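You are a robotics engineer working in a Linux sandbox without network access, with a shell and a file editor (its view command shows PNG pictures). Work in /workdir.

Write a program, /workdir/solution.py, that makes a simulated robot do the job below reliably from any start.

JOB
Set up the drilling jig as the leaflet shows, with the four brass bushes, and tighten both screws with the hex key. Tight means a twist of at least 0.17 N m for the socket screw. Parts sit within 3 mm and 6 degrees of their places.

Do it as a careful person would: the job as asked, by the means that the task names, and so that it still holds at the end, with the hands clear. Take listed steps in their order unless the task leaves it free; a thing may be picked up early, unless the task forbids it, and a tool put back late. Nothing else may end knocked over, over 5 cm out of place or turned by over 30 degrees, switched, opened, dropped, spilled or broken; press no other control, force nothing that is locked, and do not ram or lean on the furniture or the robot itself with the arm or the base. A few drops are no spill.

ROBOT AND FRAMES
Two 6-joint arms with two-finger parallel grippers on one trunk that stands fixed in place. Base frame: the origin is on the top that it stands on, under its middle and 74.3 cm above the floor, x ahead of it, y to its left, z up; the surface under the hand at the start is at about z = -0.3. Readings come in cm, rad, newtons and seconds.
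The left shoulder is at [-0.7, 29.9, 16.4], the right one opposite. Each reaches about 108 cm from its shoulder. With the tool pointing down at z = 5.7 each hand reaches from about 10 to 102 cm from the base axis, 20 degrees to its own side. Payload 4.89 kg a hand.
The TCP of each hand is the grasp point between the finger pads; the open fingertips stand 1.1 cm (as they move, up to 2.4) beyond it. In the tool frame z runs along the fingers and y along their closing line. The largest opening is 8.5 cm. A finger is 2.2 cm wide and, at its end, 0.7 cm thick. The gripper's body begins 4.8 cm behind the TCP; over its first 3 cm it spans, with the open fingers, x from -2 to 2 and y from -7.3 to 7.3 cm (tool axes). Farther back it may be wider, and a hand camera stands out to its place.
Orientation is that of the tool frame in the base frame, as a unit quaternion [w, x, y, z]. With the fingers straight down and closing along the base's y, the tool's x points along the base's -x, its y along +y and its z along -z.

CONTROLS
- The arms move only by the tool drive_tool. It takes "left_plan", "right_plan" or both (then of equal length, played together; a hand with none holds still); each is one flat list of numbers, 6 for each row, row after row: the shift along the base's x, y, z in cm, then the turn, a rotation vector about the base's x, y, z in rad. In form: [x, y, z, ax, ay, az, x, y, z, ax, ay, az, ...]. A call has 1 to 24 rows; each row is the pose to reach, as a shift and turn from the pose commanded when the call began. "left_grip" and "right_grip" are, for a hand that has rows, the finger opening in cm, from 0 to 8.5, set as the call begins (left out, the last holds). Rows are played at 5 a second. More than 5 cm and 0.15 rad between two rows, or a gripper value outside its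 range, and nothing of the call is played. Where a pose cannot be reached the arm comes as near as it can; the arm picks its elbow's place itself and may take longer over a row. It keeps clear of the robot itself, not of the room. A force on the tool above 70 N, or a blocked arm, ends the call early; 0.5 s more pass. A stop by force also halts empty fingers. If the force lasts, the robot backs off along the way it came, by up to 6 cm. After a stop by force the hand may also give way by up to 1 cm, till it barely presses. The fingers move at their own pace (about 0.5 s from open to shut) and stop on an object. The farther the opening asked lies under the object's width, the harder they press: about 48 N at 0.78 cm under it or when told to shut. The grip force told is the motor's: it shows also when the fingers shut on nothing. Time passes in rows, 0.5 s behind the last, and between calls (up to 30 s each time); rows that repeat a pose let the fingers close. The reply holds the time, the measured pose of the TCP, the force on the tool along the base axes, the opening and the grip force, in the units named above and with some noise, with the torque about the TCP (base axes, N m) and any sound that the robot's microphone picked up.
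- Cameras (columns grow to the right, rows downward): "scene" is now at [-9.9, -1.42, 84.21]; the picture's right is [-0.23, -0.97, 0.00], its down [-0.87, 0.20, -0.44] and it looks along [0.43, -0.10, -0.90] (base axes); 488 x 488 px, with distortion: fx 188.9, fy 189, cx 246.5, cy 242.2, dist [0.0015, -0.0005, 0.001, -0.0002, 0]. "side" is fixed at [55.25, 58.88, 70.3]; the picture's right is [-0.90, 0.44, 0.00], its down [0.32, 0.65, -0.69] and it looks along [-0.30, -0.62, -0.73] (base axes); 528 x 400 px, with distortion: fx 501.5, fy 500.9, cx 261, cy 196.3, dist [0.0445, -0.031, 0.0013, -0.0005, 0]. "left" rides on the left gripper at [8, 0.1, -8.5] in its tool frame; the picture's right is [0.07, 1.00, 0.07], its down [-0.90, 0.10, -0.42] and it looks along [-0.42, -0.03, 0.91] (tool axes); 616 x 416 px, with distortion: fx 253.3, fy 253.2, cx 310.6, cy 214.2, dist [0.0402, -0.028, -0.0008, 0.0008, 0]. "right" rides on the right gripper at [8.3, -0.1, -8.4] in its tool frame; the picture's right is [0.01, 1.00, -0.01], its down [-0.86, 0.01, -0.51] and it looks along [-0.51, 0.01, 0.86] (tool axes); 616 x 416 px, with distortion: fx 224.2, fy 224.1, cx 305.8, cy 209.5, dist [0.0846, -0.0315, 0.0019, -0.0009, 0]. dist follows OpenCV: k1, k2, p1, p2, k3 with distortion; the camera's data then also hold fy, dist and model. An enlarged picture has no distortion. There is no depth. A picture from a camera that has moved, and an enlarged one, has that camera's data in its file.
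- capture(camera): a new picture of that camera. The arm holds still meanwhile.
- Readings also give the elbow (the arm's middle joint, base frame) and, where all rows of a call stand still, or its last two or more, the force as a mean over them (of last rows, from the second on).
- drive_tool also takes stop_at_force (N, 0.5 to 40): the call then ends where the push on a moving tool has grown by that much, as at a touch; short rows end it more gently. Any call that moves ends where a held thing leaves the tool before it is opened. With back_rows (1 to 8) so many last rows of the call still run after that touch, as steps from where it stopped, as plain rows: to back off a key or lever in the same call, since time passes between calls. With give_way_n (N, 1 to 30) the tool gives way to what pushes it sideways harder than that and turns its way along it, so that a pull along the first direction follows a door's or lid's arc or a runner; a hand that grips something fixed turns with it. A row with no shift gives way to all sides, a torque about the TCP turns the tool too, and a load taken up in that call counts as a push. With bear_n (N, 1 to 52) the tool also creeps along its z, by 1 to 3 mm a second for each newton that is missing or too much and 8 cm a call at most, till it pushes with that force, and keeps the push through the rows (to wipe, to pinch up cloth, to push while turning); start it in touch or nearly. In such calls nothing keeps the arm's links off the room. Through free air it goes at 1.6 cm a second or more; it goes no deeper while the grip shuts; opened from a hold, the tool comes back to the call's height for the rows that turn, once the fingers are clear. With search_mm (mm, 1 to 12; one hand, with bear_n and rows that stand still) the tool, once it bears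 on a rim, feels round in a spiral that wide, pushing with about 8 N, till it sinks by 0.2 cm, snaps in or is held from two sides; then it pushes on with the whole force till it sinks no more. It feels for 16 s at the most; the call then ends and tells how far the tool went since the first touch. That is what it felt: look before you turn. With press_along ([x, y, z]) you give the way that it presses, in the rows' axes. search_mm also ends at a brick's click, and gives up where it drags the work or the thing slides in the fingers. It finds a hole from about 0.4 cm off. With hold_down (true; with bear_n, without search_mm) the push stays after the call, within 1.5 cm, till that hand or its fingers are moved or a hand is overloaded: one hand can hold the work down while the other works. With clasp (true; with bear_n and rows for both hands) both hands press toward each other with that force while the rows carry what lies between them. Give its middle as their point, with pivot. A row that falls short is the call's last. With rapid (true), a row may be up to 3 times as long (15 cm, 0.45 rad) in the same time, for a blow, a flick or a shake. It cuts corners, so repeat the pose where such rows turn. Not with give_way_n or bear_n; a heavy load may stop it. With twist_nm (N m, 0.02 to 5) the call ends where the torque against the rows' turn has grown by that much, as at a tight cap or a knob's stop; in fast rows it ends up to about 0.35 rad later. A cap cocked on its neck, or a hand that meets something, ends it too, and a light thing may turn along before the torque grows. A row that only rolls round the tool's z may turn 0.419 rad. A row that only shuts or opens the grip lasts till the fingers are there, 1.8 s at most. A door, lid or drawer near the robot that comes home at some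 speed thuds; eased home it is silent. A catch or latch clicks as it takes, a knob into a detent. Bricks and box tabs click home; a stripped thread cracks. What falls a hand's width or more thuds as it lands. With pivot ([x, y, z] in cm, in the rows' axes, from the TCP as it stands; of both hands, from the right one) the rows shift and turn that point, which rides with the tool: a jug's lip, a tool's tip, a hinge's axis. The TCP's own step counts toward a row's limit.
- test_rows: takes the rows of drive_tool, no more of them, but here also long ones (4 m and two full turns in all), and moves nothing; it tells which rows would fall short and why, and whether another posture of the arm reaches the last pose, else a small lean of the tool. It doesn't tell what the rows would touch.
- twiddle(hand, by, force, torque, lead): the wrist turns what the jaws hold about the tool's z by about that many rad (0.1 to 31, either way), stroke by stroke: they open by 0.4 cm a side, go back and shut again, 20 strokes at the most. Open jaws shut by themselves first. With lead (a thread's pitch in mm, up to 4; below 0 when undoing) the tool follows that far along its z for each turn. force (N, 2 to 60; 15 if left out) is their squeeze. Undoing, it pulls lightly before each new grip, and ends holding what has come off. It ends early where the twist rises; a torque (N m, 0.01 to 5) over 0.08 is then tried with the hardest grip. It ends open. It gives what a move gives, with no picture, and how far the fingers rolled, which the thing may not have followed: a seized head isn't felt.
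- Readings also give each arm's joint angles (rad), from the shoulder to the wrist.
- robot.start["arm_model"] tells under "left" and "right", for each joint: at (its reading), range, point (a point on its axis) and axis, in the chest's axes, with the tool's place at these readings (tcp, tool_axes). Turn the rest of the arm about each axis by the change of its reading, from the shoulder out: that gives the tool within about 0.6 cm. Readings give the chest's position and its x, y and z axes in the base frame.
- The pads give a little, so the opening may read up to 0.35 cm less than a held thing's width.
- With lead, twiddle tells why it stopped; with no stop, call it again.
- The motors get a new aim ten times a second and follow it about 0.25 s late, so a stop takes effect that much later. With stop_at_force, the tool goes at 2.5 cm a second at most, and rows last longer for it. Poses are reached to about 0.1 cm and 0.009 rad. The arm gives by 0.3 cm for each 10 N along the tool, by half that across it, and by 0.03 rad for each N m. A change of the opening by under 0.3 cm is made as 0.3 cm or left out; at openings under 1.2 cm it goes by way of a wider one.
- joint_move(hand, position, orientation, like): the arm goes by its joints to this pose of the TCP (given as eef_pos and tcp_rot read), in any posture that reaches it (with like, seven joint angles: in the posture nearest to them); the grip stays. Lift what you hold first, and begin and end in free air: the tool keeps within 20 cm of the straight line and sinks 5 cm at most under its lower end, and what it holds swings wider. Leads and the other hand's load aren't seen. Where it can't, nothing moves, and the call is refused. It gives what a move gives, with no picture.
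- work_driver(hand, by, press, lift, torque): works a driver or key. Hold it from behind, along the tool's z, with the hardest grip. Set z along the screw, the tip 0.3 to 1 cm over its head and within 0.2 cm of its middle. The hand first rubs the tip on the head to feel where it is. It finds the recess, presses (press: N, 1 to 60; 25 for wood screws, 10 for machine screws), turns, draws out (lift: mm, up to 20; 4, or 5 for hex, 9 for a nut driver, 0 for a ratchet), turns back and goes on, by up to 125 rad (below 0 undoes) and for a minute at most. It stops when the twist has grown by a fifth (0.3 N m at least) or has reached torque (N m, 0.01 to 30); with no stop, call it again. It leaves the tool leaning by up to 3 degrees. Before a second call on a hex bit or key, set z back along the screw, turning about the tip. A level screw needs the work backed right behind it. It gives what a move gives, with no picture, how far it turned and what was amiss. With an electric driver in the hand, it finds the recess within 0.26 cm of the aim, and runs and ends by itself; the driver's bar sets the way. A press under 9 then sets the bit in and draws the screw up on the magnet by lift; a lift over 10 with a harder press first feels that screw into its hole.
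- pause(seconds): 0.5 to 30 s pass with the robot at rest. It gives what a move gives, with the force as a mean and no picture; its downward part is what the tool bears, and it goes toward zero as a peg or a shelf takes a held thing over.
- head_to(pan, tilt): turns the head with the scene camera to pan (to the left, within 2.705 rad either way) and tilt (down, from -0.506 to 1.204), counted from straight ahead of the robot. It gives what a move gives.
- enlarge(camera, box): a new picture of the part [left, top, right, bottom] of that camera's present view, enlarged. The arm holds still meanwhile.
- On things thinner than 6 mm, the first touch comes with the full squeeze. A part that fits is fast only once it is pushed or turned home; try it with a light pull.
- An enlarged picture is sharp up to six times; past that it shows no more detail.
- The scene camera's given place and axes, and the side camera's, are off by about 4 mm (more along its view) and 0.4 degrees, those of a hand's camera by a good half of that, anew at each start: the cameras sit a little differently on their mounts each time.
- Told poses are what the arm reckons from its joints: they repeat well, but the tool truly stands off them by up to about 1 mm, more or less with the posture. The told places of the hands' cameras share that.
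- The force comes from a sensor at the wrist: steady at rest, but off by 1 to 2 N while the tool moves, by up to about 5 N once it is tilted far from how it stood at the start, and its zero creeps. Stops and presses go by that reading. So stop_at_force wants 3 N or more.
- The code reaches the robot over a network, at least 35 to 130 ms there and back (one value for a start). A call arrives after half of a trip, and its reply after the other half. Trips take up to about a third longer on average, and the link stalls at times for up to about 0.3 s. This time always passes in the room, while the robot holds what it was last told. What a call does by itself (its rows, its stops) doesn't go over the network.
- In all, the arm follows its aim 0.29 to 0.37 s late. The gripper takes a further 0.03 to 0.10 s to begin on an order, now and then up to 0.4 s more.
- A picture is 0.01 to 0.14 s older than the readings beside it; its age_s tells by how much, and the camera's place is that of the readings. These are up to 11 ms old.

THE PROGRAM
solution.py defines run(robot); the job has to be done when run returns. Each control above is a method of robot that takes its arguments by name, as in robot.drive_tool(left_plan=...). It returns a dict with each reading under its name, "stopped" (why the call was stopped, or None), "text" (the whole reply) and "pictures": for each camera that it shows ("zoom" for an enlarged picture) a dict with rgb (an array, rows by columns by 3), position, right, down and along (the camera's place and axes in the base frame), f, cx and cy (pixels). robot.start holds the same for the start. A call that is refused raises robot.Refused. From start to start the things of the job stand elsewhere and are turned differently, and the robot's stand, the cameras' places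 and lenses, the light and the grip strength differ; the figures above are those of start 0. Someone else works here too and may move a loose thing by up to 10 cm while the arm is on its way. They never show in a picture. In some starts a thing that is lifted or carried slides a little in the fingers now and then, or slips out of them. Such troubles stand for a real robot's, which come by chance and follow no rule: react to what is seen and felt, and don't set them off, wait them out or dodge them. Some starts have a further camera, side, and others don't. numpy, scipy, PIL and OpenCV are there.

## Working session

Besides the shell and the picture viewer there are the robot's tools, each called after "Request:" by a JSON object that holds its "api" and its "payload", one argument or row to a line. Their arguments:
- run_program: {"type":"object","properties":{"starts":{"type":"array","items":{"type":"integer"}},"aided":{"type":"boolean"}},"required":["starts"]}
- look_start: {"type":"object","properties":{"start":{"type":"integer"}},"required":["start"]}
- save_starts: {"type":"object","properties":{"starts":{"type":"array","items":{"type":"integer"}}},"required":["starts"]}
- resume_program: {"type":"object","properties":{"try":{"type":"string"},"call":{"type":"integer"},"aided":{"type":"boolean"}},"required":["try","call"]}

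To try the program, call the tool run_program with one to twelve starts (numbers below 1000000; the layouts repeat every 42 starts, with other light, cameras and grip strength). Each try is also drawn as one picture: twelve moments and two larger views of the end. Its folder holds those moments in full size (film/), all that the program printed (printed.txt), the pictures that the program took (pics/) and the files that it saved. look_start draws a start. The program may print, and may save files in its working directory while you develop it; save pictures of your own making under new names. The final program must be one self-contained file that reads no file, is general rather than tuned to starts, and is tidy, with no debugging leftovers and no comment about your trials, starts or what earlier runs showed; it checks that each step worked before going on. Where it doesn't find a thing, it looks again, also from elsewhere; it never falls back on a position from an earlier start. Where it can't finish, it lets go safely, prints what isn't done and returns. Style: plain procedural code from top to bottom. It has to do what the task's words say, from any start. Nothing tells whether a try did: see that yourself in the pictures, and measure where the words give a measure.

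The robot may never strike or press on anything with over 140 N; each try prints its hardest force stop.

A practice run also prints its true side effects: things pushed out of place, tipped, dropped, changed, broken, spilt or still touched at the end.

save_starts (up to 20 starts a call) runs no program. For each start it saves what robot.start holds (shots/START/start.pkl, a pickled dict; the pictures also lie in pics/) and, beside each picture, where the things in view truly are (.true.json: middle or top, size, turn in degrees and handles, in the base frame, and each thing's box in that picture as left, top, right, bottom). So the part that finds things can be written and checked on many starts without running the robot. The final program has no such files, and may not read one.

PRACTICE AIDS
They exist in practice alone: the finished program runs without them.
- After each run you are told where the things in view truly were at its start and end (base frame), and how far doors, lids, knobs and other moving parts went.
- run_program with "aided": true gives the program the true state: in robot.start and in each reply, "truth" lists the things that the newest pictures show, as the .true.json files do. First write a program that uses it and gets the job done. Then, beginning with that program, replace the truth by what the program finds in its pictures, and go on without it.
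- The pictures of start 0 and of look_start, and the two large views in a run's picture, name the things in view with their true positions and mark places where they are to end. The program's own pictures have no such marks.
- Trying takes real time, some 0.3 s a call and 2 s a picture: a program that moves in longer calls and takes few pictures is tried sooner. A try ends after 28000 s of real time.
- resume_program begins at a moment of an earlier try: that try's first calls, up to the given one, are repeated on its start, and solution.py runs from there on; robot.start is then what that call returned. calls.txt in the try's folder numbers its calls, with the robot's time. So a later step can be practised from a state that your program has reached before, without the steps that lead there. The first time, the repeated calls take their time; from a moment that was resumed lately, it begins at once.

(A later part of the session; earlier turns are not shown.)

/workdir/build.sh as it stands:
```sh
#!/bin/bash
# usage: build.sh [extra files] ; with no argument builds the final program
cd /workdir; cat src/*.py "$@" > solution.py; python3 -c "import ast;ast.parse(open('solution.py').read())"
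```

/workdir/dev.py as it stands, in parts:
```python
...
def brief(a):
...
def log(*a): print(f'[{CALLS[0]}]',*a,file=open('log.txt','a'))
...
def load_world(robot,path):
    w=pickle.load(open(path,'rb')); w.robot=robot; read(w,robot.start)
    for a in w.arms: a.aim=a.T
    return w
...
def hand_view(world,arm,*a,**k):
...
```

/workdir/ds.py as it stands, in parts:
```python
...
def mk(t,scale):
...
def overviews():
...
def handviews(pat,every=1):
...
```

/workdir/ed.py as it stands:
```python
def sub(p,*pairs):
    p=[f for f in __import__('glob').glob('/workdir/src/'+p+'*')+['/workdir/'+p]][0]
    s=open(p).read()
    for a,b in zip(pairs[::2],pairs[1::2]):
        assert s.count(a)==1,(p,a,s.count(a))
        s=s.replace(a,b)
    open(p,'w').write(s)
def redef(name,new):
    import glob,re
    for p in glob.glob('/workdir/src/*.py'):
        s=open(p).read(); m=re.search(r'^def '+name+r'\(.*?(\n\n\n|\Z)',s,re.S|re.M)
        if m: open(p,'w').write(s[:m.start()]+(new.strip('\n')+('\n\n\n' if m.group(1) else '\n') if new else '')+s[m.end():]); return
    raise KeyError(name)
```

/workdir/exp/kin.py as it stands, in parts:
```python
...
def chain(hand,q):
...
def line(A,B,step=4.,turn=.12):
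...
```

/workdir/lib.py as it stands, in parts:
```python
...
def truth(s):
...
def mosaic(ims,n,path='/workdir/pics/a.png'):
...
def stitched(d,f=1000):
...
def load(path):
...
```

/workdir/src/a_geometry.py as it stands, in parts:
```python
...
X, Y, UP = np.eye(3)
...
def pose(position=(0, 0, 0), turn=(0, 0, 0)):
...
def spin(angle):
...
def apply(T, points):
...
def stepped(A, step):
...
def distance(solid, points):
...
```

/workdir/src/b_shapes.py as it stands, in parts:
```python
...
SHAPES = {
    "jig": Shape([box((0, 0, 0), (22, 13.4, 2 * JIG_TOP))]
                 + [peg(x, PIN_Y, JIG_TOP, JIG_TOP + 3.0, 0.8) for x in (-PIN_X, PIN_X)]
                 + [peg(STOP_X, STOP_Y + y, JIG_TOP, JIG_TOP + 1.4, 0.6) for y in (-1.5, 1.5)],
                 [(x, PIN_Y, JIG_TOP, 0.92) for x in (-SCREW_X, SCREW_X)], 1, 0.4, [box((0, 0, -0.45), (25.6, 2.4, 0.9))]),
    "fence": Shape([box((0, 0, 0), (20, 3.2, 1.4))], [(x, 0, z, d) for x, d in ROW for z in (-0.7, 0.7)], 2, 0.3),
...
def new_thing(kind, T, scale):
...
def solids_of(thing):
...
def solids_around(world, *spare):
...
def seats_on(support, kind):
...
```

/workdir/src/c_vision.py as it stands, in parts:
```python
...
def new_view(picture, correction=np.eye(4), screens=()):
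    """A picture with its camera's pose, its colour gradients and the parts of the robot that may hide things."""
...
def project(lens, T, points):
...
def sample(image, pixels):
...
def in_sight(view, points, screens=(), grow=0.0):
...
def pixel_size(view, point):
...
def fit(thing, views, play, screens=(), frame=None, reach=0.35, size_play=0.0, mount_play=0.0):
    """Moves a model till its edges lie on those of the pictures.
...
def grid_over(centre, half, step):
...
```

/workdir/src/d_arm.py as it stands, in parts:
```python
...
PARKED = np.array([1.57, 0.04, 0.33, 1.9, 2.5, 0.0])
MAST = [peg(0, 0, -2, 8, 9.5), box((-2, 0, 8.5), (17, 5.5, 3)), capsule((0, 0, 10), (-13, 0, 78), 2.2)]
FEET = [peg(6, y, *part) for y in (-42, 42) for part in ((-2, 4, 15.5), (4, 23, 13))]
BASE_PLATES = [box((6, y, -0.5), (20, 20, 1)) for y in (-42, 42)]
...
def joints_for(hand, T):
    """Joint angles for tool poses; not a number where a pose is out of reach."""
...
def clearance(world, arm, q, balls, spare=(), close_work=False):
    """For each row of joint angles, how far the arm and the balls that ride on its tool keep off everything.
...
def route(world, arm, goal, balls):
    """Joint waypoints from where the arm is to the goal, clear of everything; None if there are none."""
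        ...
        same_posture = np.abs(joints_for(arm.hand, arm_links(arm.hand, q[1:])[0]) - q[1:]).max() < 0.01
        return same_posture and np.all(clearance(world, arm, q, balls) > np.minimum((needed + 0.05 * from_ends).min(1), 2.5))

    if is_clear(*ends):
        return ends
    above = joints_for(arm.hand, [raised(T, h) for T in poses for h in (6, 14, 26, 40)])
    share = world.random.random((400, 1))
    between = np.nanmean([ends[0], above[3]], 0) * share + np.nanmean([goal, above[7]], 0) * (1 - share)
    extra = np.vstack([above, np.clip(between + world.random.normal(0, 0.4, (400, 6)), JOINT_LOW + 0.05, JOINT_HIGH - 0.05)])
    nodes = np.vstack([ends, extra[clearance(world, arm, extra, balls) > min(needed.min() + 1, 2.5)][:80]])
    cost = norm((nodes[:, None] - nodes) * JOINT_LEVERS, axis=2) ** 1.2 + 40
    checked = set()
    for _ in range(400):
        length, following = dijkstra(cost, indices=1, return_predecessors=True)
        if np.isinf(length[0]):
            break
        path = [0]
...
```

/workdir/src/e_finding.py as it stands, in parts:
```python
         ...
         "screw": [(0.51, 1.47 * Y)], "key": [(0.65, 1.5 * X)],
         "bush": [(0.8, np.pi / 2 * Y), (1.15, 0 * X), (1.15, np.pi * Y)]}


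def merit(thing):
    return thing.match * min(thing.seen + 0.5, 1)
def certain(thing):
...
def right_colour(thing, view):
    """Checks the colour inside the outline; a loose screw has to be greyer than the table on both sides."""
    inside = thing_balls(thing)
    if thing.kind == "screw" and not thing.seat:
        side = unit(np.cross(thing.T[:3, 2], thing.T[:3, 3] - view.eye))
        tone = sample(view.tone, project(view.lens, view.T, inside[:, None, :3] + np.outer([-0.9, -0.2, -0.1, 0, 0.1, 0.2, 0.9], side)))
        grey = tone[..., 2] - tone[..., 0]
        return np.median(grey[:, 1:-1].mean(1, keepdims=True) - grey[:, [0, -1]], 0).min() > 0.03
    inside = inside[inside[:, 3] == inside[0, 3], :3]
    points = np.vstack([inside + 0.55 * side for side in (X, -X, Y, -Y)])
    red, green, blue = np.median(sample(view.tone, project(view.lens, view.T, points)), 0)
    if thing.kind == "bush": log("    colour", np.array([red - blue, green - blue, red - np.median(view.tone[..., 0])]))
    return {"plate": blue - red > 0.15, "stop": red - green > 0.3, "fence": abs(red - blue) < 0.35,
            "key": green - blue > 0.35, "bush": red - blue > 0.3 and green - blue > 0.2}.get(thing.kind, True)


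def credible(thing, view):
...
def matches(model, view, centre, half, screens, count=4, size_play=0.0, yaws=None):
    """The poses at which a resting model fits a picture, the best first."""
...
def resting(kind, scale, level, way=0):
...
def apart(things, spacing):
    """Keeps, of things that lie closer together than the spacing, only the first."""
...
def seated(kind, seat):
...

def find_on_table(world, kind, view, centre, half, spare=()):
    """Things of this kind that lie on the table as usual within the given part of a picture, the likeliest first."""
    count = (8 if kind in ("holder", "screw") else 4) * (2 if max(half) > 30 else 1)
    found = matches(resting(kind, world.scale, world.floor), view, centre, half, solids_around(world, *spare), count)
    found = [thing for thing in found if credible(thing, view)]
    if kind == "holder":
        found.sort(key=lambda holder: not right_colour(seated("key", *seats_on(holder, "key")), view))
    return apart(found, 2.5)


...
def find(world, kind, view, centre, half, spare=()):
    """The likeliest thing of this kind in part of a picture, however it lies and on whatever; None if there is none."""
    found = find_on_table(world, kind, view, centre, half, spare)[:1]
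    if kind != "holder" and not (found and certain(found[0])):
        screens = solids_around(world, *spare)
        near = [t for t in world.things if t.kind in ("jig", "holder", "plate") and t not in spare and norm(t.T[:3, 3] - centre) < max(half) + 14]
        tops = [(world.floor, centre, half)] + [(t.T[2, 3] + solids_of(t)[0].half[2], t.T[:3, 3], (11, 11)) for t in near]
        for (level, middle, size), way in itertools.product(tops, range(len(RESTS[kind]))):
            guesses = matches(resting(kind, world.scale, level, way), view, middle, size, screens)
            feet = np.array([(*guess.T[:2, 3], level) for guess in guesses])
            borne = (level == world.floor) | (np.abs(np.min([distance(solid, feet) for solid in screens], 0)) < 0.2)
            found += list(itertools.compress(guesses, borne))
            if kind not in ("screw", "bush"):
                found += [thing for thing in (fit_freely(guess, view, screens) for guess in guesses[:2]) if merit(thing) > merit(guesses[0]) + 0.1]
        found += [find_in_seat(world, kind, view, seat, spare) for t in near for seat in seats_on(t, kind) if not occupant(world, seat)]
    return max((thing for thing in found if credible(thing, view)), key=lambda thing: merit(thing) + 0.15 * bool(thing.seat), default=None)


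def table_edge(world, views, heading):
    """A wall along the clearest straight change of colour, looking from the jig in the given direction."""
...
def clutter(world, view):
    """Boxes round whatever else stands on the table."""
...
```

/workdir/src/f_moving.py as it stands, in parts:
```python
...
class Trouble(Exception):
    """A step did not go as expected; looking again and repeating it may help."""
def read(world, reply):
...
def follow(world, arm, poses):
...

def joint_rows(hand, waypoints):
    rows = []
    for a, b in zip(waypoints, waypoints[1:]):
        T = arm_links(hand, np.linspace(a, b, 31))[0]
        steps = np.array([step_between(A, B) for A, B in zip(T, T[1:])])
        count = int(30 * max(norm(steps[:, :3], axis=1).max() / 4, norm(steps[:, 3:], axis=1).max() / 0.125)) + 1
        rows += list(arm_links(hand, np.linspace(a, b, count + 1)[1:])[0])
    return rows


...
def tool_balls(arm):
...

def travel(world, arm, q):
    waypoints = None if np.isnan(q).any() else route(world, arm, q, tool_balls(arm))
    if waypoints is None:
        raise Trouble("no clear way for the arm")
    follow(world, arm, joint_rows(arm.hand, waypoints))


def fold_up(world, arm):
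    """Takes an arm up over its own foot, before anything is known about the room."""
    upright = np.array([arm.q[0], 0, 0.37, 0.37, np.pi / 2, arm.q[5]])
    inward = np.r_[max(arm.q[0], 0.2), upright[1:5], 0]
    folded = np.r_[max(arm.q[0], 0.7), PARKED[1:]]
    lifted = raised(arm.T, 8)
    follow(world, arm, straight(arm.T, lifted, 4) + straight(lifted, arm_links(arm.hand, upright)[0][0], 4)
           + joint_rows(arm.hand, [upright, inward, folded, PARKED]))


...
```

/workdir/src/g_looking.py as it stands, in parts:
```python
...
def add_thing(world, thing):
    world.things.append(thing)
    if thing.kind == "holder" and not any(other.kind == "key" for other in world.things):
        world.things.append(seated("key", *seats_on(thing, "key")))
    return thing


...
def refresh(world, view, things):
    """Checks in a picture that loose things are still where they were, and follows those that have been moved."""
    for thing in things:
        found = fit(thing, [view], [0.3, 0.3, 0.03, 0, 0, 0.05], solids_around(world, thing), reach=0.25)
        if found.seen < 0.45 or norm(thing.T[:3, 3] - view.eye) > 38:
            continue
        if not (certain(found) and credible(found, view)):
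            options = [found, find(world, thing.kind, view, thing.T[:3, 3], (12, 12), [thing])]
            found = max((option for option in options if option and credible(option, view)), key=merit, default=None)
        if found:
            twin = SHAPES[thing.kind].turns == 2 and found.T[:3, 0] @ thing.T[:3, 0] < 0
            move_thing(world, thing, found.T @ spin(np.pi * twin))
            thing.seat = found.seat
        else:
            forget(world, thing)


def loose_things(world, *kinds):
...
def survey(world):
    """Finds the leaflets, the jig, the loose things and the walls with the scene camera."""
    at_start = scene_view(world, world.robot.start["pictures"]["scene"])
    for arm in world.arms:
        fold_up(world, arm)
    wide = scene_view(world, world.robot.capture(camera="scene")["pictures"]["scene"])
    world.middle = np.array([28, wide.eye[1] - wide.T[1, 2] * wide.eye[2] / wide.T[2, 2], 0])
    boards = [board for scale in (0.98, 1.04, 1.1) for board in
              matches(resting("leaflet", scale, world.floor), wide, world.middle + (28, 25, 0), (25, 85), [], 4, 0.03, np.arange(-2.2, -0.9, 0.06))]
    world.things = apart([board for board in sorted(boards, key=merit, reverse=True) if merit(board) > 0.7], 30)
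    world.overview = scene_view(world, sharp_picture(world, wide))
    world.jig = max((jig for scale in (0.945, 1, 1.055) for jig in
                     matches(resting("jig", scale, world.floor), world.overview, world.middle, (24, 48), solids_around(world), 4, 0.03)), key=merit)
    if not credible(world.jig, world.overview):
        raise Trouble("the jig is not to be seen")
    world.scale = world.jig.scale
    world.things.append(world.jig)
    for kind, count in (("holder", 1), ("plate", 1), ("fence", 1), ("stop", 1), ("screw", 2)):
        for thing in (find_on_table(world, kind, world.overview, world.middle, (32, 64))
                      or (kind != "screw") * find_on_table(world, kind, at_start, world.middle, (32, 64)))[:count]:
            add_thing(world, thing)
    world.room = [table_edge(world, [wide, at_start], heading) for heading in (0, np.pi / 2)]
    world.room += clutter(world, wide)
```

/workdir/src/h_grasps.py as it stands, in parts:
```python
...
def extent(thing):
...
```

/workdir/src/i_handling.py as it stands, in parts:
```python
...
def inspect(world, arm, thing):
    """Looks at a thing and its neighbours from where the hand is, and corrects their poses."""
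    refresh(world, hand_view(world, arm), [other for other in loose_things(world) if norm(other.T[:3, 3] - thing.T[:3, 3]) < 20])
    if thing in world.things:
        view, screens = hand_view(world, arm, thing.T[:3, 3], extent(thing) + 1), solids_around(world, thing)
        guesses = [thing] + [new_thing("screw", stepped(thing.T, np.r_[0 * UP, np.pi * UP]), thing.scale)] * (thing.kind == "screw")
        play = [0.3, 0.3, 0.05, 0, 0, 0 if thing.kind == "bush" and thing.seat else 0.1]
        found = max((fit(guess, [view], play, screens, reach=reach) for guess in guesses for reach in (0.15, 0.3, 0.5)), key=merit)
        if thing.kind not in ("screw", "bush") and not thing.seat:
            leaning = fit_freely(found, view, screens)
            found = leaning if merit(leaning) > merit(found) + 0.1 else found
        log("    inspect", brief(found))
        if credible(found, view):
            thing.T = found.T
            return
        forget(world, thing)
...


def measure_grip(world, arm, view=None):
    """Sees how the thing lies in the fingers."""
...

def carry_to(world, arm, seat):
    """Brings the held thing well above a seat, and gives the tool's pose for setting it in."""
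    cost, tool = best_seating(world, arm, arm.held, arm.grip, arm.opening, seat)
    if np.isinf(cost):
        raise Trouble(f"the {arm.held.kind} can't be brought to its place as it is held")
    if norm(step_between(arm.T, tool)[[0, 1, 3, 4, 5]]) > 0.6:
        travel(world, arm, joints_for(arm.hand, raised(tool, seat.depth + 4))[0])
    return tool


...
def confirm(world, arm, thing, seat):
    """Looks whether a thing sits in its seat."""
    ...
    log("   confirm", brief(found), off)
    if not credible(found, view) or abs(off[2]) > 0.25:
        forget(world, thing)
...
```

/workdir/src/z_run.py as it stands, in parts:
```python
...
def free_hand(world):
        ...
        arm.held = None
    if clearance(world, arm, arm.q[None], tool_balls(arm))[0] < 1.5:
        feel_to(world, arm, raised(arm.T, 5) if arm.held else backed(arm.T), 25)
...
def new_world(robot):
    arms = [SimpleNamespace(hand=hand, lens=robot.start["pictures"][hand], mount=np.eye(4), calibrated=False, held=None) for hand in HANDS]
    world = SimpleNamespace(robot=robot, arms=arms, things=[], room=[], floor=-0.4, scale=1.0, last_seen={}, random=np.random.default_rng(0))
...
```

```bash
cd /workdir && cat > t2.py <<'E'
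from ds import *
def blob_places(model, view, centre, half, screens, count, yaws, TAU=.025, LUM=.7, RING=1.0, END=1.0):
    step = SHAPES[model.kind].step
    grid = grid_over(centre, np.add(half, 3.6), step) + model.T[2, 3] * UP
    tone = cv2.GaussianBlur(view.tone, (0, 0), max(0.4 * step / pixel_size(view, centre), 0.3))
    tone = sample(tone - LUM * tone.mean(2, keepdims=True), project(view.lens, view.T, grid))
    tone = np.clip(128 + 200 * (tone - np.median(tone, (0, 1))), 0, 255)
    odd = (norm(tone - cv2.medianBlur(np.round(tone).astype("u1"), 25), axis=2) / 200) ** 2
    odd = odd / (odd + TAU ** 2) * in_sight(view, grid.reshape(-1, 3), screens, 0.15).reshape(odd.shape)
    patch = grid_over((0, 0), (3.6, 3.6), step) + model.T[2, 3] * UP
    scores = []
    for yaw in yaws:
        points = apply(spin(-yaw), patch)
        gap = np.min([distance(solid, points) for solid in solids_of(model)], 0)
        ring = (gap > 0.35) & (gap < 1.2)
        parts = gap < 0, ring, ring & (np.abs(points[..., 1]) < 0.6)
        scores.append(cv2.filter2D(odd, -1, sum(weight * part / part.sum() for weight, part in zip((1, -RING, -END), parts))))
    score, best_yaw = np.max(scores, 0), np.argmax(scores, 0)
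    places = []
    for _ in range(count):
        _, best, _, (j, i) = cv2.minMaxLoc(score)
        places.append((best,pose(grid[i, j] * (1, 1, 0), yaws[best_yaw[i, j]] * UP) @ model.T))
        cv2.circle(score, (j, i), 18, -1, -1)
    return places
def solids(v): return [s for t in v.things for s in solids_of(t)]
def old():
    for f in sorted(glob.glob('runs/009*/survey.pkl')):
        d=load(f); L,c=stitched(d); s=int(f.split('start')[1].split('/')[0]); v=new_view(L,screens=MAST+FEET); v.n=f[5:16]; T=truth(s)
        v.scale=[t['size'][0]/20 for t in T if t['name']=='jig fence'][0]; v.things=[x for x in (mk(t,v.scale) for t in T) if x]; v.screws=[t for t in T if t['name']=='socket screw']
        v.floor=v.screws[0]['centre'][2]-.5; v.centre=c; v.half=(32,64); yield v
if __name__=='__main__':
  for v in list(overviews())+list(old()):
    t0=time.time(); P=blob_places(resting('screw',v.scale,v.floor),v,v.centre,v.half,solids(v),5,np.arange(32)*np.pi/16)
    print(v.n,' '.join('%.2f'%s+('*' if min(norm(T[:3,3]-t['centre']) for t in v.screws)<1.5 else str(T[:2,3].round())) for s,T in P),[int(in_sight(v,np.array([t['centre']]),solids(v))[0]) for t in v.screws],'%.1fs'%(time.time()-t0))
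E
python3 t2.py
```

```text
030_start1 0.70[26. -8.] 0.63[62. 28.] 0.60[28. 18.] 0.57[24. 50.] 0.56[33. -8.] [1, 1] 3.2s
030_start2 0.58[ 16. -43.] 0.50[ 11. -92.] 0.45[ 26. -36.] 0.43[ 48. -26.] 0.43[ 32. -35.] [1, 1] 3.2s
030_start3 0.61[ 15. -18.] 0.52[51. 58.] 0.51[59. 36.] 0.48[15. 32.] 0.48[ 15. -34.] [1, 1] 3.3s
030_start4 0.59[ 37. -23.] 0.52* 0.50[58. 24.] 0.49[-4. 43.] 0.49* [1, 1] 3.4s
024_start0 0.64[32.  3.] 0.58[16. 44.] 0.57[62. 16.] 0.53[35. 13.] 0.53[40. 50.] [1, 1] 3.7s
021_start22 0.57[ 11. -91.] 0.54[ 16. -43.] 0.51[ 27. -71.] 0.50[ 7. -3.] 0.49[41.  4.] [0, 0] 3.2s
009_start0/ 0.63[62. 16.] 0.60[60. 54.] 0.59[27. 51.] 0.58[57. -1.] 0.58[ 64. -35.] [1, 1] 2.1s
009_start1/ 0.65[ 59. -18.] 0.58[-4. 44.] 0.58[37. 10.] 0.57* 0.56[59.  3.] [1, 1] 2.0s
009_start2/ 0.69[ 64. -47.] 0.66[ 16. -43.] 0.58[60. 16.] 0.57[54. 16.] 0.52[ 37. -37.] [1, 1] 1.9s
009_start22 0.72[ 39. -95.] 0.67[ 57. -60.] 0.65[ 29. -38.] 0.64[ 16. -43.] 0.64[ 32. -55.] [1, 1] 2.0s
009_start27 0.61[ 47. -44.] 0.57[62. 12.] 0.55[37. -4.] 0.54[22. 32.] 0.53[38. -9.] [0, 1] 2.0s
009_start28 0.71[ 61. -10.] 0.63[58. 65.] 0.56[60.  0.] 0.53* 0.53[ 1. 60.] [1, 1] 2.0s
009_start3/ 0.74[ 47. -19.] 0.73[58. 79.] 0.68[30. 48.] 0.62* 0.61[61. 38.] [1, 1] 2.0s
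009_start33 0.69[53. 80.] 0.67[54. 70.] 0.62[ 37. -22.] 0.61[60. 28.] 0.60[33. 44.] [1] 1.6s
009_start35 0.65[56. 67.] 0.64[59. 37.] 0.64[28. 47.] 0.64[38. 35.] 0.58[36. 15.] [1, 1] 1.9s
009_start37 0.60[ 16. -43.] 0.59[ 60. -51.] 0.53[ 24. -71.] 0.51[ 18. -69.] 0.51[ 64. -60.] [1, 1] 1.9s
009_start4/ 0.73[ 37. -33.] 0.70[60. 63.] 0.59* 0.59[56. -0.] 0.59[54. -8.] [1, 1] 2.0s
009_start5/ 0.70[54. 71.] 0.67[53. 60.] 0.62[50.  8.] 0.60[50. 20.] 0.57[50. 11.] [1, 1] 2.0s
```

```bash
cd /workdir && sed -i 's/^    patch = grid_over((0, 0)/    global ODD; ODD=odd,grid\n&/' t2.py && python3 -c "
import t2
from t2 import *
v=[v for v in overviews() if v.n=='030_start4'][0]
blob_places(resting('screw',v.scale,v.floor),v,v.centre,v.half,solids(v),5,np.arange(2)*np.pi/16)
odd,g=t2.ODD
mosaic([sample(v.rgb,project(v.lens,v.T,g))[::-1,::-1],np.dstack([odd*255]*3).astype('u1')[::-1,::-1]],2)"
```

```text
(no output)
```

View /workdir/pics/a.png

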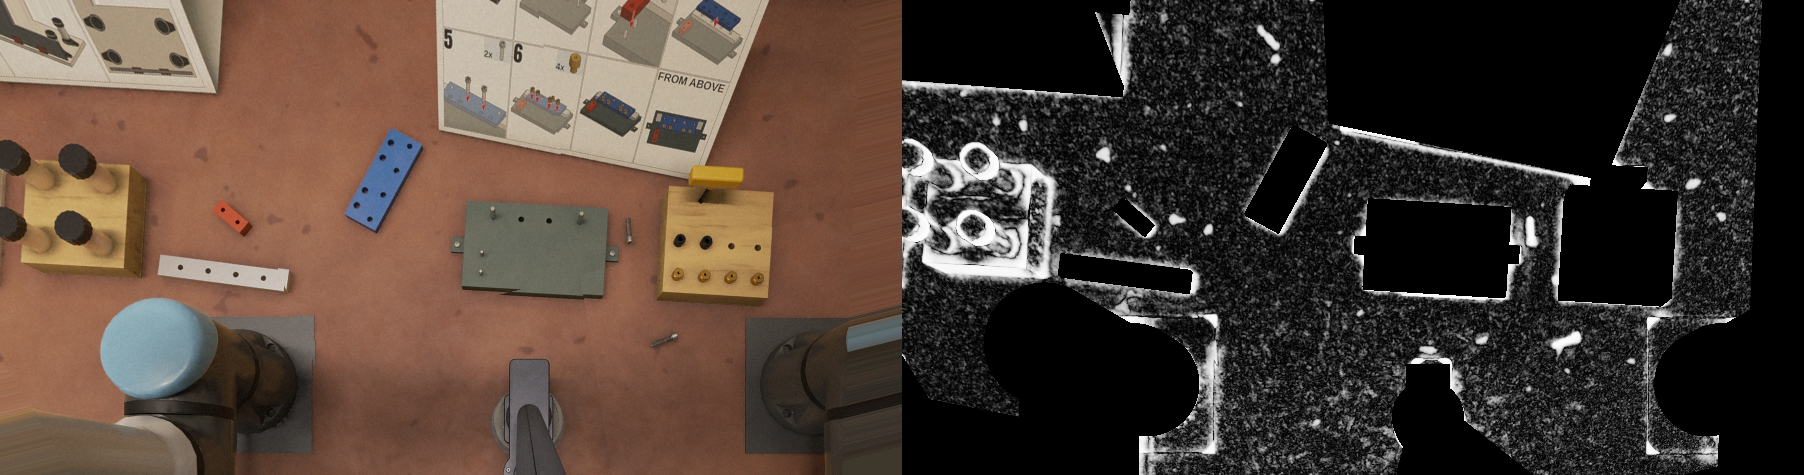

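```bash
cd /workdir && python3 - <<'E'
s=open('t2.py').read()
s=s.replace('''    odd = odd / (odd + TAU ** 2) * in_sight(view, grid.reshape(-1, 3), screens, 0.15).reshape(odd.shape)''','''    key=id(view),tuple(centre)
    if key not in C: C[key]=in_sight(view, grid.reshape(-1, 3), screens, 0.5).reshape(odd.shape)
    odd = np.where(C[key], odd / (odd + TAU ** 2), HID)''').replace('END=1.0','END=1.0,HID=.3').replace('def blob_places','C={}\ndef blob_places')
s=s[:s.index("if __name__")]
open('t2.py','w').write(s)
E
cat > t3.py <<'E'
from t2 import *
V=list(overviews())
for v in V[:4]:
    F=matches(resting('screw',v.scale,v.floor),v,v.centre,v.half,solids(v),8)
    print(v.n,[(f.T[:2,3].round(),round(f.match,2),bool(right_colour(f,v))) for f in F],[t['centre'] for t in v.screws])
for k in [dict(TAU=.05),dict(TAU=.08),dict(TAU=.08,LUM=.85),dict(TAU=.12,LUM=.5)]:
  print(k)
  for v in V:
    P=blob_places(resting('screw',v.scale,v.floor),v,v.centre,v.half,solids(v),5,np.arange(32)*np.pi/16,**k)
    print(v.n,' '.join('%.2f'%s+('*' if min(norm(T[:3,3]-t['centre']) for t in v.screws)<1.5 else str(T[:2,3].round())) for s,T in P))
E
python3 t3.py | sed 's/array//g; s/  */ /g'
```

```text
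030_start1 [(([21., 11.]), 0.7, True), (([21., 11.]), 0.57, True), (([22., 12.]), 0.52, False), (([-4., 32.]), 0.51, False), (([-4., 38.]), 0.45, False), (([22., 11.]), 0.41, False), (([-4., 38.]), 0.41, False), (([ 19., -37.]), 0.31, True)] [[22.7, 12.0, -0.1], [20.9, -36.0, -0.1]]
030_start2 [(([ 22., -40.]), 0.74, False), (([27., 16.]), 0.59, False), (([ 45., -58.]), 0.53, True), (([28., 17.]), 0.51, False), (([29., 12.]), 0.49, False), (([38., 16.]), 0.47, False), (([38., 16.]), 0.41, False), (([28., 17.]), 0.4, False)] [[21.7, -40.0, 0.2], [44.8, -56.8, 0.2]]
030_start3 [(([47., 4.]), 0.79, True), (([ 15., -18.]), 0.79, True), (([23., 80.]), 0.51, False), (([ 15., -18.]), 0.49, True), (([37., 78.]), 0.48, False), (([27., 78.]), 0.42, False), (([46., 4.]), 0.41, True), (([27., 78.]), 0.39, False)] [[47.0, 4.2, 0.2], [16.4, -17.7, 0.2]]
030_start4 [(([ 29., -16.]), 0.66, True), (([39., 66.]), 0.5, False), (([38., 66.]), 0.47, False), (([29., 66.]), 0.45, False), (([29., 67.]), 0.44, False), (([27., 62.]), 0.44, False), (([25., 69.]), 0.4, False), (([30., 68.]), 0.36, False)] [[12.5, -20.0, 0.4], [28.7, -14.8, 0.4]]
{'TAU': 0.05}
030_start1 0.60[21. 11.] 0.54[ -4. -33.] 0.53[28. 18.] 0.53* 0.50[ 13. -33.]
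030_start2 0.46[30. 17.] 0.45* 0.45[40. 16.] 0.44[ 14. -33.] 0.39[38. 18.]
030_start3 0.78[ 15. -18.] 0.52* 0.52[27. 77.] 0.49[37. 77.] 0.48[39. 81.]
030_start4 0.74* 0.71* 0.52[28. 66.] 0.51[41. 68.] 0.50[58. 24.]
024_start0 0.68* 0.59[35. 13.] 0.58* 0.57[15. 11.] 0.52[50. 18.]
021_start22 0.54[ 14. -33.] 0.53[41. 4.] 0.52[41. 14.] 0.49[32. 14.] 0.49[ -3. -33.]
{'TAU': 0.08}
030_start1 0.56[21. 11.] 0.54* 0.49[-6. 32.] 0.48[28. 18.] 0.46[ -4. -33.]
030_start2 0.54* 0.43[30. 17.] 0.42[40. 16.] 0.42[27. 15.] 0.42[ 14. -33.]
030_start3 0.76[ 15. -18.] 0.58* 0.52[27. 77.] 0.50[36. 77.] 0.46[37. 87.]
030_start4 0.74* 0.70* 0.55[28. 66.] 0.55[38. 65.] 0.47[32. 68.]
024_start0 0.66* 0.60[15. 11.] 0.58* 0.55[35. 13.] 0.53[39. 26.]
021_start22 0.53[ 14. -33.] 0.49[41. 4.] 0.49[41. 14.] 0.49[ -3. -33.] 0.46[32. 14.]
{'TAU': 0.08, 'LUM': 0.85}
030_start1 0.56* 0.53[21. 11.] 0.48[-6. 32.] 0.44[28. 18.] 0.41[ -4. -33.]
030_start2 0.58* 0.46[30. 15.] 0.42[40. 16.] 0.41[29. 18.] 0.40[ 14. -33.]
030_start3 0.68[ 15. -18.] 0.59* 0.41[29. 79.] 0.41[39. 81.] 0.38[ 15. -34.]
030_start4 0.72* 0.69* 0.44[31. 68.] 0.42[41. 68.] 0.42[16. 33.]
024_start0 0.59* 0.59* 0.56[15. 11.] 0.55[35. 13.] 0.53[50. 18.]
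021_start22 0.49[ 14. -33.] 0.47[41. 4.] 0.47[41. 14.] 0.46[31. 14.] 0.45[ -3. -33.]
{'TAU': 0.12, 'LUM': 0.5}
030_start1 0.51[21. 11.] 0.49* 0.46[-6. 32.] 0.45[28. 18.] 0.42[ -4. -33.]
030_start2 0.53* 0.42[28. 14.] 0.41[30. 17.] 0.40[36. 15.] 0.39[40. 16.]
030_start3 0.73[ 15. -18.] 0.58* 0.56[27. 77.] 0.55[36. 77.] 0.51[37. 87.]
030_start4 0.69* 0.63* 0.61[38. 65.] 0.59[28. 66.] 0.54[39. 75.]
024_start0 0.61* 0.61[15. 11.] 0.53[39. 26.] 0.50[35. 13.] 0.50*
021_start22 0.49[ 14. -33.] 0.46[41. 15.] 0.46[41. 4.] 0.44[ -3. -33.] 0.43[37. 4.]
```

```bash
cd /workdir && cat > t3.py <<'E'
from t2 import *
out=[]
part=int(sys.argv[1])
G=itertools.chain(overviews(),old(),handviews('030_start[14]',2)) if part else itertools.chain(handviews('030_start[23]',2),handviews('024_start0',2))
for v in G:
    scr=solids(v)+BASE_PLATES
    P=blob_places(resting('screw',v.scale,v.floor),v,v.centre,v.half,scr,4,np.arange(32)*np.pi/16,TAU=.08,LUM=.85)
    px=getattr(v,'px',0); hit=set()
    for s,T in P:
        if T[0,3]<-5: continue
        d=[norm(T[:3,3]-t['centre']) for t in v.screws]+[99]; real=min(d)<(1.2 if px else 2.5)
        if real: hit.add(int(np.argmin(d)))
        F=[fit(new_thing('screw',stepped(T,np.r_[0*UP,a*UP]),v.scale),[v],[0.3,0.3,0.05,0,0,0.08],scr,reach=.25) for a in (0,np.pi)]
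        f=max(F,key=merit); m=resting('screw',v.scale,v.floor); yaw=np.arctan2(f.T[1,2],f.T[0,2])
        s2=blob_places(m,v,f.T[:3,3],(.1,.1),scr,1,[yaw],TAU=.08,LUM=.85)[0][0]
        out.append((v.n,real,s,s2,merit(f),pixel_size(v,T[:3,3]),T[:2,3].round(),bool(right_colour(f,v))))
    for i,t in enumerate(v.screws):
        c=np.array(t['centre'])
        if i not in hit and np.all(np.abs(c-v.centre)[:2]<v.half) and in_sight(v,c+np.array([X,-X,Y,-Y])*2,scr).all(): print('missed',v.n,c,'%.2f'%pixel_size(v,c))
pickle.dump(out,open(f'/tmp/b{part}.pkl','wb'))
E
python3 t3.py 0 & python3 t3.py 1; wait; cat > t4.py <<'E'
from lib import *
O=load('/tmp/b0.pkl')+load('/tmp/b1.pkl')
im=np.full((520,1040,3),255,'u1')
for k in range(11):
  for o in (0,520): cv2.line(im,(o+50*k,0),(o+50*k,500),(220,220,220)); cv2.line(im,(o,50*k),(o+500,50*k),(220,220,220))
for n,real,s,s2,m,px,p,rc in O: cv2.circle(im,(int(s2*500)+520*int(px>.06),int(500-m*500)),4,(0,160,0) if real else (255,0,0),-1 if rc else 1)
mosaic([im],1)
for o in O:
    if (o[1] and o[3]+o[4]<.95) or (not o[1] and o[3]+o[4]>.95): print(o[0],o[1],np.array(o[2:6]),o[6],o[7])
E
python3 t4.py
```

```text
missed 024_start0/v038 [ 10.4 -21.5   0.2] 0.08
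missed 009_start1/ [22.7 12.  -0.1] 0.09
missed 009_start2/ [ 21.7 -40.    0.2] 0.10
missed 009_start22 [  7.7 -98.5  -0.5] 0.12
missed 009_start22 [  0.7 -80.6  -0.5] 0.11
missed 009_start35 [28.  -9.8 -0.2] 0.09
missed 009_start37 [  0.7 -61.7   0.1] 0.10
missed 030_start1/v058 [22.7 12.  -0.1] 0.05
030_start2/v037 True [0.37 0.34 0.5  0.06] [ 45. -56.] True
030_start2/v049 True [0.49 0.49 0.2  0.06] [ 45. -58.] True
030_start2/v097 True [0.47 0.47 0.33 0.08] [ 45. -57.] True
030_start2/v117 True [0.18 0.18 0.38 0.06] [ 45. -57.] True
030_start2/v179 True [0.55 0.5  0.24 0.03] [ 45. -57.] True
030_start2/v190 True [0.5  0.51 0.41 0.02] [ 45. -57.] True
030_start3/v023 True [0.35 0.31 0.33 0.09] [46.  4.] False
030_start3/v140 True [0.31 0.3  0.28 0.08] [48.  4.] True
030_start3/v148 True [0.45 0.47 0.35 0.06] [47.  4.] True
024_start0/v044 True [0.44 0.45 0.39 0.18] [ 24. -52.] True
024_start0/v076 True [0.4  0.39 0.32 0.08] [ 10. -21.] True
024_start0/v145 True [0.3  0.29 0.22 0.02] [ 23. -51.] False
024_start0 False [0.56 0.58 0.49 0.08] [15. 11.] False
009_start1/ False [0.56 0.56 0.45 0.1 ] [53. -0.] False
009_start22 False [0.77 0.78 0.4  0.12] [ 58. -69.] False
009_start22 False [0.66 0.64 0.34 0.12] [ 57. -60.] False
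009_start33 False [0.76 0.75 0.75 0.09] [ 33. -37.] True
009_start33 False [0.74 0.77 0.28 0.11] [61. 20.] False
009_start33 False [0.68 0.66 0.41 0.11] [60. 29.] False
009_start37 False [0.77 0.74 0.46 0.12] [ 58. -60.] False
009_start37 False [0.68 0.66 0.35 0.11] [ 60. -51.] False
009_start5/ False [0.69 0.67 0.29 0.11] [54. 71.] False
030_start1/v026 True [0.1  0.08 0.76 0.06] [23. 12.] True
030_start1/v036 True [0.32 0.31 0.55 0.06] [23. 12.] True
030_start1/v048 True [0.44 0.44 0.51 0.14] [ 21. -36.] True
030_start1/v064 True [0.41 0.41 0.44 0.07] [22. 12.] False
030_start1/v112 True [0.34 0.31 0.61 0.05] [23. 12.] True
030_start1/v172 True [0.24 0.2  0.39 0.05] [23. 12.] True
030_start1/v183 True [0.34 0.36 0.39 0.02] [23. 12.] True
030_start1/v236 True [0.21 0.21 0.47 0.07] [ 21. -36.] False
```

View /workdir/pics/a.png

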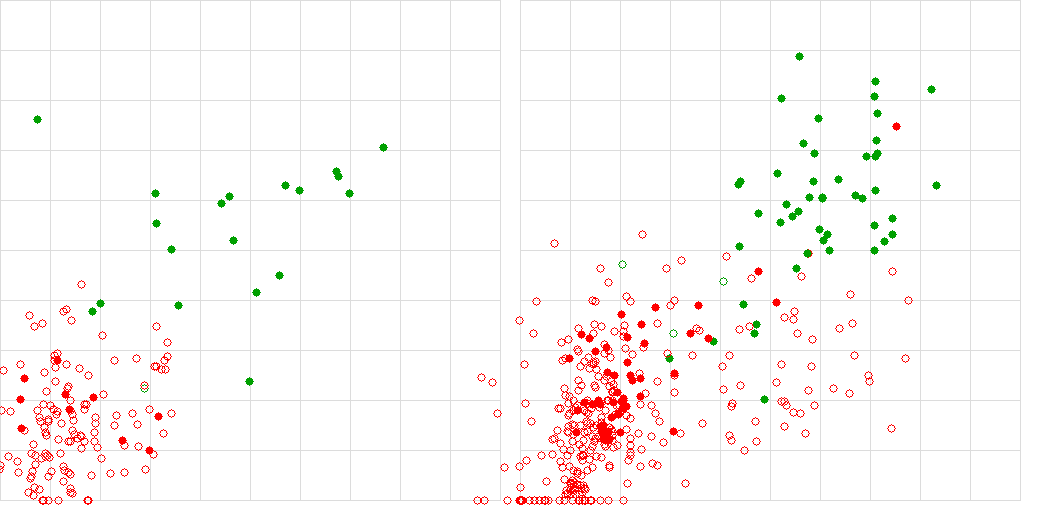

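```bash
cd /workdir && cat > t3.py <<'E'
from lib import *
for p in ('030_start4/w269','030_start1/w286','030_start2/w448'):
    w=load(f'runs/{p}.pkl'); a=w.arms[0]; b=tool_balls(a)
    print(a.hand,a.q,a.T[:3,3],w.arms[1].q,clearance(w,a,np.array([a.q,PARKED]),b),joints_for(a.hand,a.T))
    q=np.linspace(a.q,PARKED,12); print(clearance(w,a,q,b))
    q=np.array([[s,*PARKED[1:]] for s in np.arange(-2.8,2.9,.4)]); print(clearance(w,a,q,b))
    q=np.array([[s,0,.37,.37,1.57,0] for s in np.arange(-2.8,2.9,.4)]); print(clearance(w,a,q,b))
    for k in range(3): t=time.time(); r=route(w,a,PARKED,b); print(r is not None and len(r),time.time()-t)
E
python3 t3.py
```

```text
right [ 1.89  0.2   0.02  1.77  2.81 -0.02] [  7.09 -15.3  106.21] [ 1.57  0.04  0.34  1.91  2.51 -0.  ] [-12.43  -0.48] [[nan nan nan nan nan nan]]
[-12.43 -11.39 -10.32  -9.25  -8.16  -7.07  -5.98  -4.88  -3.78  -2.68  -1.58  -0.48]
[ -4.62  -7.26 -12.53 -15.18 -14.49  -8.65  -0.48  -0.48  -0.48  -0.48  -0.48  -0.48  -0.48  -0.48  -2.09]
[ -9.75 -13.53 -13.22  -9.64  -2.16   4.59   6.     6.     6.     6.    -1.09  -4.37   5.65   0.81  -2.09]
False 0.12267851829528809
False 0.09953904151916504
False 0.09919428825378418
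right [1.74 0.19 0.02 1.73 2.66 0.02] [  9.43 -13.2  105.87] [ 1.57  0.04  0.34  1.9   2.5  -0.  ] [-6.24 -0.48] [[nan nan nan nan nan nan]]
[-6.24 -5.72 -5.19 -4.67 -4.15 -3.62 -3.1  -2.57 -2.05 -1.52 -1.   -0.48]
[-11.75 -14.69 -19.59 -22.07 -20.99 -14.83  -5.64  -0.48  -0.48  -0.48  -0.48  -0.48  -1.68  -6.39  -9.1 ]
[-17.07 -20.48 -19.96 -16.02  -8.26  -1.96   2.72   6.     6.     6.    -0.96  -4.37  -1.68  -6.39  -9.1 ]
False 0.09151792526245117
False 0.09679007530212402
False 0.09874558448791504
right [ 2.57 -0.46  2.54  1.61  1.34  2.35] [-15.7  -50.46   9.8 ] [1.57 0.04 0.32 1.89 2.5  0.  ] [ 6.   -0.48] [[ 2.57 -0.46  2.54  1.61  1.34  2.35]]
[  6.     6.     6.     6.     6.     6.    -7.82 -33.45 -36.65 -22.8    3.6   -0.48]
[-0.48 -0.48 -0.48 -0.48 -0.48 -0.48 -0.48 -0.48 -0.48 -0.48 -0.48 -0.48 -0.48 -0.48 -0.48]
[ 6.    6.    6.    6.    6.    6.    6.    6.    6.    6.   -1.15 -4.37  6.    6.    6.  ]
False 0.9796431064605713
3 0.16649365425109863
4 0.9588747024536133
```

```bash
cd /workdir && python3 - <<'E'
from ed import *
s=open('src/c_vision.py').read()
s+='''def likely_blobs(model, view, centre, half, screens, count, yaws):
    """Like likely_places, for a screw, whose edges are faint: it has to differ from a plain surface all round it.

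    Gives pairs of score and pose.
    """
    step, height = SHAPES[model.kind].step, model.T[2, 3] * UP
    grid, patch = grid_over(centre, np.add(half, 3.6), step) + height, grid_over((0, 0), (3.6, 3.6), step) + height
    tone = cv2.GaussianBlur(view.tone, (0, 0), max(0.4 * step / pixel_size(view, centre), 0.3))
    tone = sample(tone - 0.85 * tone.mean(2, keepdims=True), project(view.lens, view.T, grid))
    tone = np.clip(128 + 200 * (tone - np.median(tone, (0, 1))), 0, 255)
    odd = ((tone - cv2.medianBlur(np.round(tone).astype("u1"), 25)) ** 2).sum(2)
    odd = np.where(in_sight(view, grid.reshape(-1, 3), screens, 0.5).reshape(odd.shape), odd / (odd + 250), 0.3)
    scores = []
    for yaw in yaws:
        points = apply(spin(-yaw), patch)
        gap = np.min([distance(solid, points) for solid in solids_of(model)], 0)
        ring = (gap > 0.35) & (gap < 1.2)
        inside, ends = gap < 0, ring & (norm(np.cross(points - height, model.T[:3, 2]), axis=2) < 0.6)
        scores.append(cv2.filter2D(odd, -1, inside / inside.sum() - ring / ring.sum() - ends / max(ends.sum(), 1)))
    score, turn = np.max(scores, 0)[22:-22, 22:-22].copy(), np.argmax(scores, 0)
    places = []
    for _ in range(count):
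        _, best, _, (j, i) = cv2.minMaxLoc(score)
        places.append((best, pose(grid[i + 22, j + 22] - height, yaws[turn[i + 22, j + 22]] * UP) @ model.T))
        cv2.circle(score, (j, i), 18, -1, -1)
    return places


'''
open('src/c_vision.py','w').write(s)
redef('certain','')
redef('credible','''
def evidence(thing, view):
    """How well a picture bears a thing out: above 0 it is credible, above CERTAIN beyond doubt."""
    coloured = right_colour(thing, view)
    if thing.kind == "screw" and not thing.seat:
        model = new_thing("screw", pose(-thing.T[:3, 3] * (1, 1, 0)) @ thing.T, thing.scale)
        return merit(thing) + likely_blobs(model, view, thing.T[:3, 3], (0, 0), [], 1, [0])[0][0] + 0.2 * coloured - 0.75
    return merit(thing) - {"screw": 0.35, "key": 0.45, "bush": 0.55, "holder": 0.55}.get(thing.kind, 0.6) - (not coloured)


def reversed_thing(thing):
    return new_thing(thing.kind, stepped(thing.T, np.r_[0 * UP, np.pi * UP]), thing.scale)
''')
sub('e_','''(1.15, np.pi * Y)]}
''','''(1.15, np.pi * Y)]}
CERTAIN = 0.2
TABLE_BACK = -7
''','''    if thing.kind == "bush": log("    colour", np.array([red - blue, green - blue, red - np.median(view.tone[..., 0])]))
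''','','"bush": red - blue > 0.3 and','"bush": red - blue > 0.45 and')
redef('find_on_table','''
def find_on_table(world, kind, view, centre, half, spare=(), least=0.0):
    """Things of this kind that lie on the table as usual within the given part of a picture, the likeliest first."""
    model, screens = resting(kind, world.scale, world.floor), solids_around(world, *spare) + world.room * (kind == "screw")
    found = matches(model, view, centre, half, screens, (8 if kind == "holder" else 4) * (2 if max(half) > 30 else 1))
    if kind == "screw":
        blobs = [new_thing(kind, T, world.scale) for _, T in likely_blobs(model, view, centre, half, screens, 5, np.arange(32) * np.pi / 16)]
        found += [fit(guess, [view], [0.3, 0.3, 0.05, 0, 0, 0.08], screens, reach=0.25) for guess in blobs + list(map(reversed_thing, blobs))]
    found = [thing for thing in found if thing.T[0, 3] > TABLE_BACK and evidence(thing, view) > least]
    found.sort(key=lambda thing: -evidence(thing, view))
    if kind == "holder":
        found.sort(key=lambda holder: not right_colour(seated("key", *seats_on(holder, "key")), view))
    return apart(found, 2.5)
''')
sub('e_','not (found and certain(found[0]))','not (found and evidence(found[0], view) > CERTAIN)',
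'''    return max((thing for thing in found if credible(thing, view)), key=lambda thing: merit(thing) + 0.15 * bool(thing.seat), default=None)''',
'''    return likeliest([thing for thing in found if thing.T[0, 3] > TABLE_BACK], view)''',
'''def reversed_thing''','''def likeliest(things, view):
    """The thing that a picture bears out best; None if none of them is credible."""
    rated = [(evidence(thing, view), thing) for thing in things if thing]
    return max(((rate + 0.15 * bool(thing.seat), thing) for rate, thing in rated if rate > 0), key=lambda pair: pair[0], default=(0, None))[1]


def reversed_thing''')
sub('g_','''        if not (certain(found) and credible(found, view)):
            options = [found, find(world, thing.kind, view, thing.T[:3, 3], (12, 12), [thing])]
            found = max((option for option in options if option and credible(option, view)), key=merit, default=None)
''','''        if evidence(found, view) < CERTAIN:
            found = likeliest([found, find(world, thing.kind, view, thing.T[:3, 3], (12, 12), [thing])], view)
''','''        if found:
            return found
        doubt''','''        if found:
            view = hand_view(world, arm, found.T[:3, 3], extent(found) + 3)
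            found = find(world, kind, view, found.T[:3, 3], (3, 3))
        if found and evidence(found, view) > CERTAIN / 2:
            return found
        doubt''','if not credible(world.jig, world.overview):','if evidence(world.jig, world.overview) < 0:',
'''    for kind, count in (("holder", 1), ("plate", 1), ("fence", 1), ("stop", 1), ("screw", 2)):
        for thing in (find_on_table(world, kind, world.overview, world.middle, (32, 64))
                      or (kind != "screw") * find_on_table(world, kind, at_start, world.middle, (32, 64)))[:count]:
            add_thing(world, thing)
    world.room = [table_edge(world, [wide, at_start], heading) for heading in (0, np.pi / 2)]
    world.room += clutter(world, wide)
''','''    for kind in ("holder", "plate", "fence", "stop"):
        for thing in (find_on_table(world, kind, world.overview, world.middle, (32, 64))
                      or find_on_table(world, kind, at_start, world.middle, (32, 64)))[:1]:
            add_thing(world, thing)
    world.room = [table_edge(world, [wide, at_start], heading) for heading in (0, np.pi / 2)]
    world.room += clutter(world, wide)
    world.things += find_on_table(world, "screw", world.overview, world.middle, (32, 64), least=CERTAIN)[:2]
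''','''    world.things.append(thing)
    if thing.kind == "holder"''','''    world.things.append(thing)
    world.room[2:] = [solid for solid in world.room[2:] if distance(solid, thing.T[:3, 3]) > -1 or solid.half[:2].max() > extent(thing) + 2]
    if thing.kind == "holder"''')
sub('i_','''[new_thing("screw", stepped(thing.T, np.r_[0 * UP, np.pi * UP]), thing.scale)] * (thing.kind == "screw")''','''[reversed_thing(thing)] * (thing.kind == "screw")''',
'''        log("    inspect", brief(found))
        if credible(found, view):''','''        log("    inspect", brief(found), "%.2f" % evidence(found, view))
        if evidence(found, view) > -0.1 * (thing.kind == "screw"):''','if not credible(found, view) or','if evidence(found, view) < 0 or',
'''    carry_to(world, arm, seat)
    measure_grip(world, arm)
''','''    carry_to(world, arm, seat)
    measure_grip(world, arm)
    if support in loose_things(world):
        refresh(world, hand_view(world, arm), [support])
        if support not in world.things:
            raise Trouble(f"the {support.kind} is not where it was seen")
        carry_to(world, arm, seat)
''')
sub('d_','''    extra = np.vstack([above, np.clip(''','''    upright = [(swing, *UPRIGHT[1:]) for swing in (*ends[:, 0], 0, 0.8)]
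    extra = np.vstack([above, upright, *arm.trail[-12:], np.clip(''','''MAST = [''','''UPRIGHT = np.array([0, 0, 0.37, 0.37, np.pi / 2, 0])
MAST = [''')
sub('f_','''def joint_rows(hand, waypoints):''','''def joint_rows(hand, waypoints, pace=1.0):''','''count = int(30 * max(''','''count = int(30 / pace * max(''',
'''np.array([arm.q[0], 0, 0.37, 0.37, np.pi / 2, arm.q[5]])''','''np.r_[arm.q[0], UPRIGHT[1:5], arm.q[5]]''')
redef('travel','''
def travel(world, arm, q):
    """Takes an arm to a posture by a clear way, slowly if it carries something."""
    for _ in range(0 if np.isnan(q).any() else 4):
        waypoints = route(world, arm, q, tool_balls(arm))
        if waypoints is not None:
            arm.trail += list(waypoints[1:])
            return follow(world, arm, joint_rows(arm.hand, waypoints, 0.55 if arm.held else 1))
    raise Trouble("no clear way for the arm")
''')
sub('z_','''    if clearance(world, arm, arm.q[None], tool_balls(arm))[0] < 1.5:''','''    if arm.T[2, 3] < 25 and clearance(world, arm, arm.q[None], tool_balls(arm))[0] < 1.5:''','calibrated=False, held=None)','calibrated=False, held=None, trail=[])\n           ')
sub('dev.py',"for a in w.arms: a.aim=a.T","for a in w.arms: a.aim=a.T; a.trail=getattr(a,'trail',[])")
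E
grep -n "credible(\|certain(" src/*; cat > sm.sh <<'E'
#!/bin/bash
for d in /workdir/runs/$1*; do echo "# $(basename $d)"; grep -a "^\[[0-9]*\] \(TROUBLE\|==\|Traceback\)\|work_driver\|left the tool.*F \[" $d/log.txt | sed "s/ *\* work_driver.*} t [0-9.]*/ WD/; s/{'turned': \([-0-9.]*\).*/\1/; s/the twist has grown/TIGHT/; s/the bit has found no recess/NOREC/; s/ *\* drive_tool.*left the tool.*/ SLIP/; s/stopped in row.*hand)://; s/== //; s/install //; s/TROUBLE/!/" | cut -c1-60 | tr -d '[' | tr ']\n' ':;' | sed 's/  */ /g' | cut -c1-1100; echo; done
E
chmod +x sm.sh; ./build.sh dev.py
```

```text
(no output)
```

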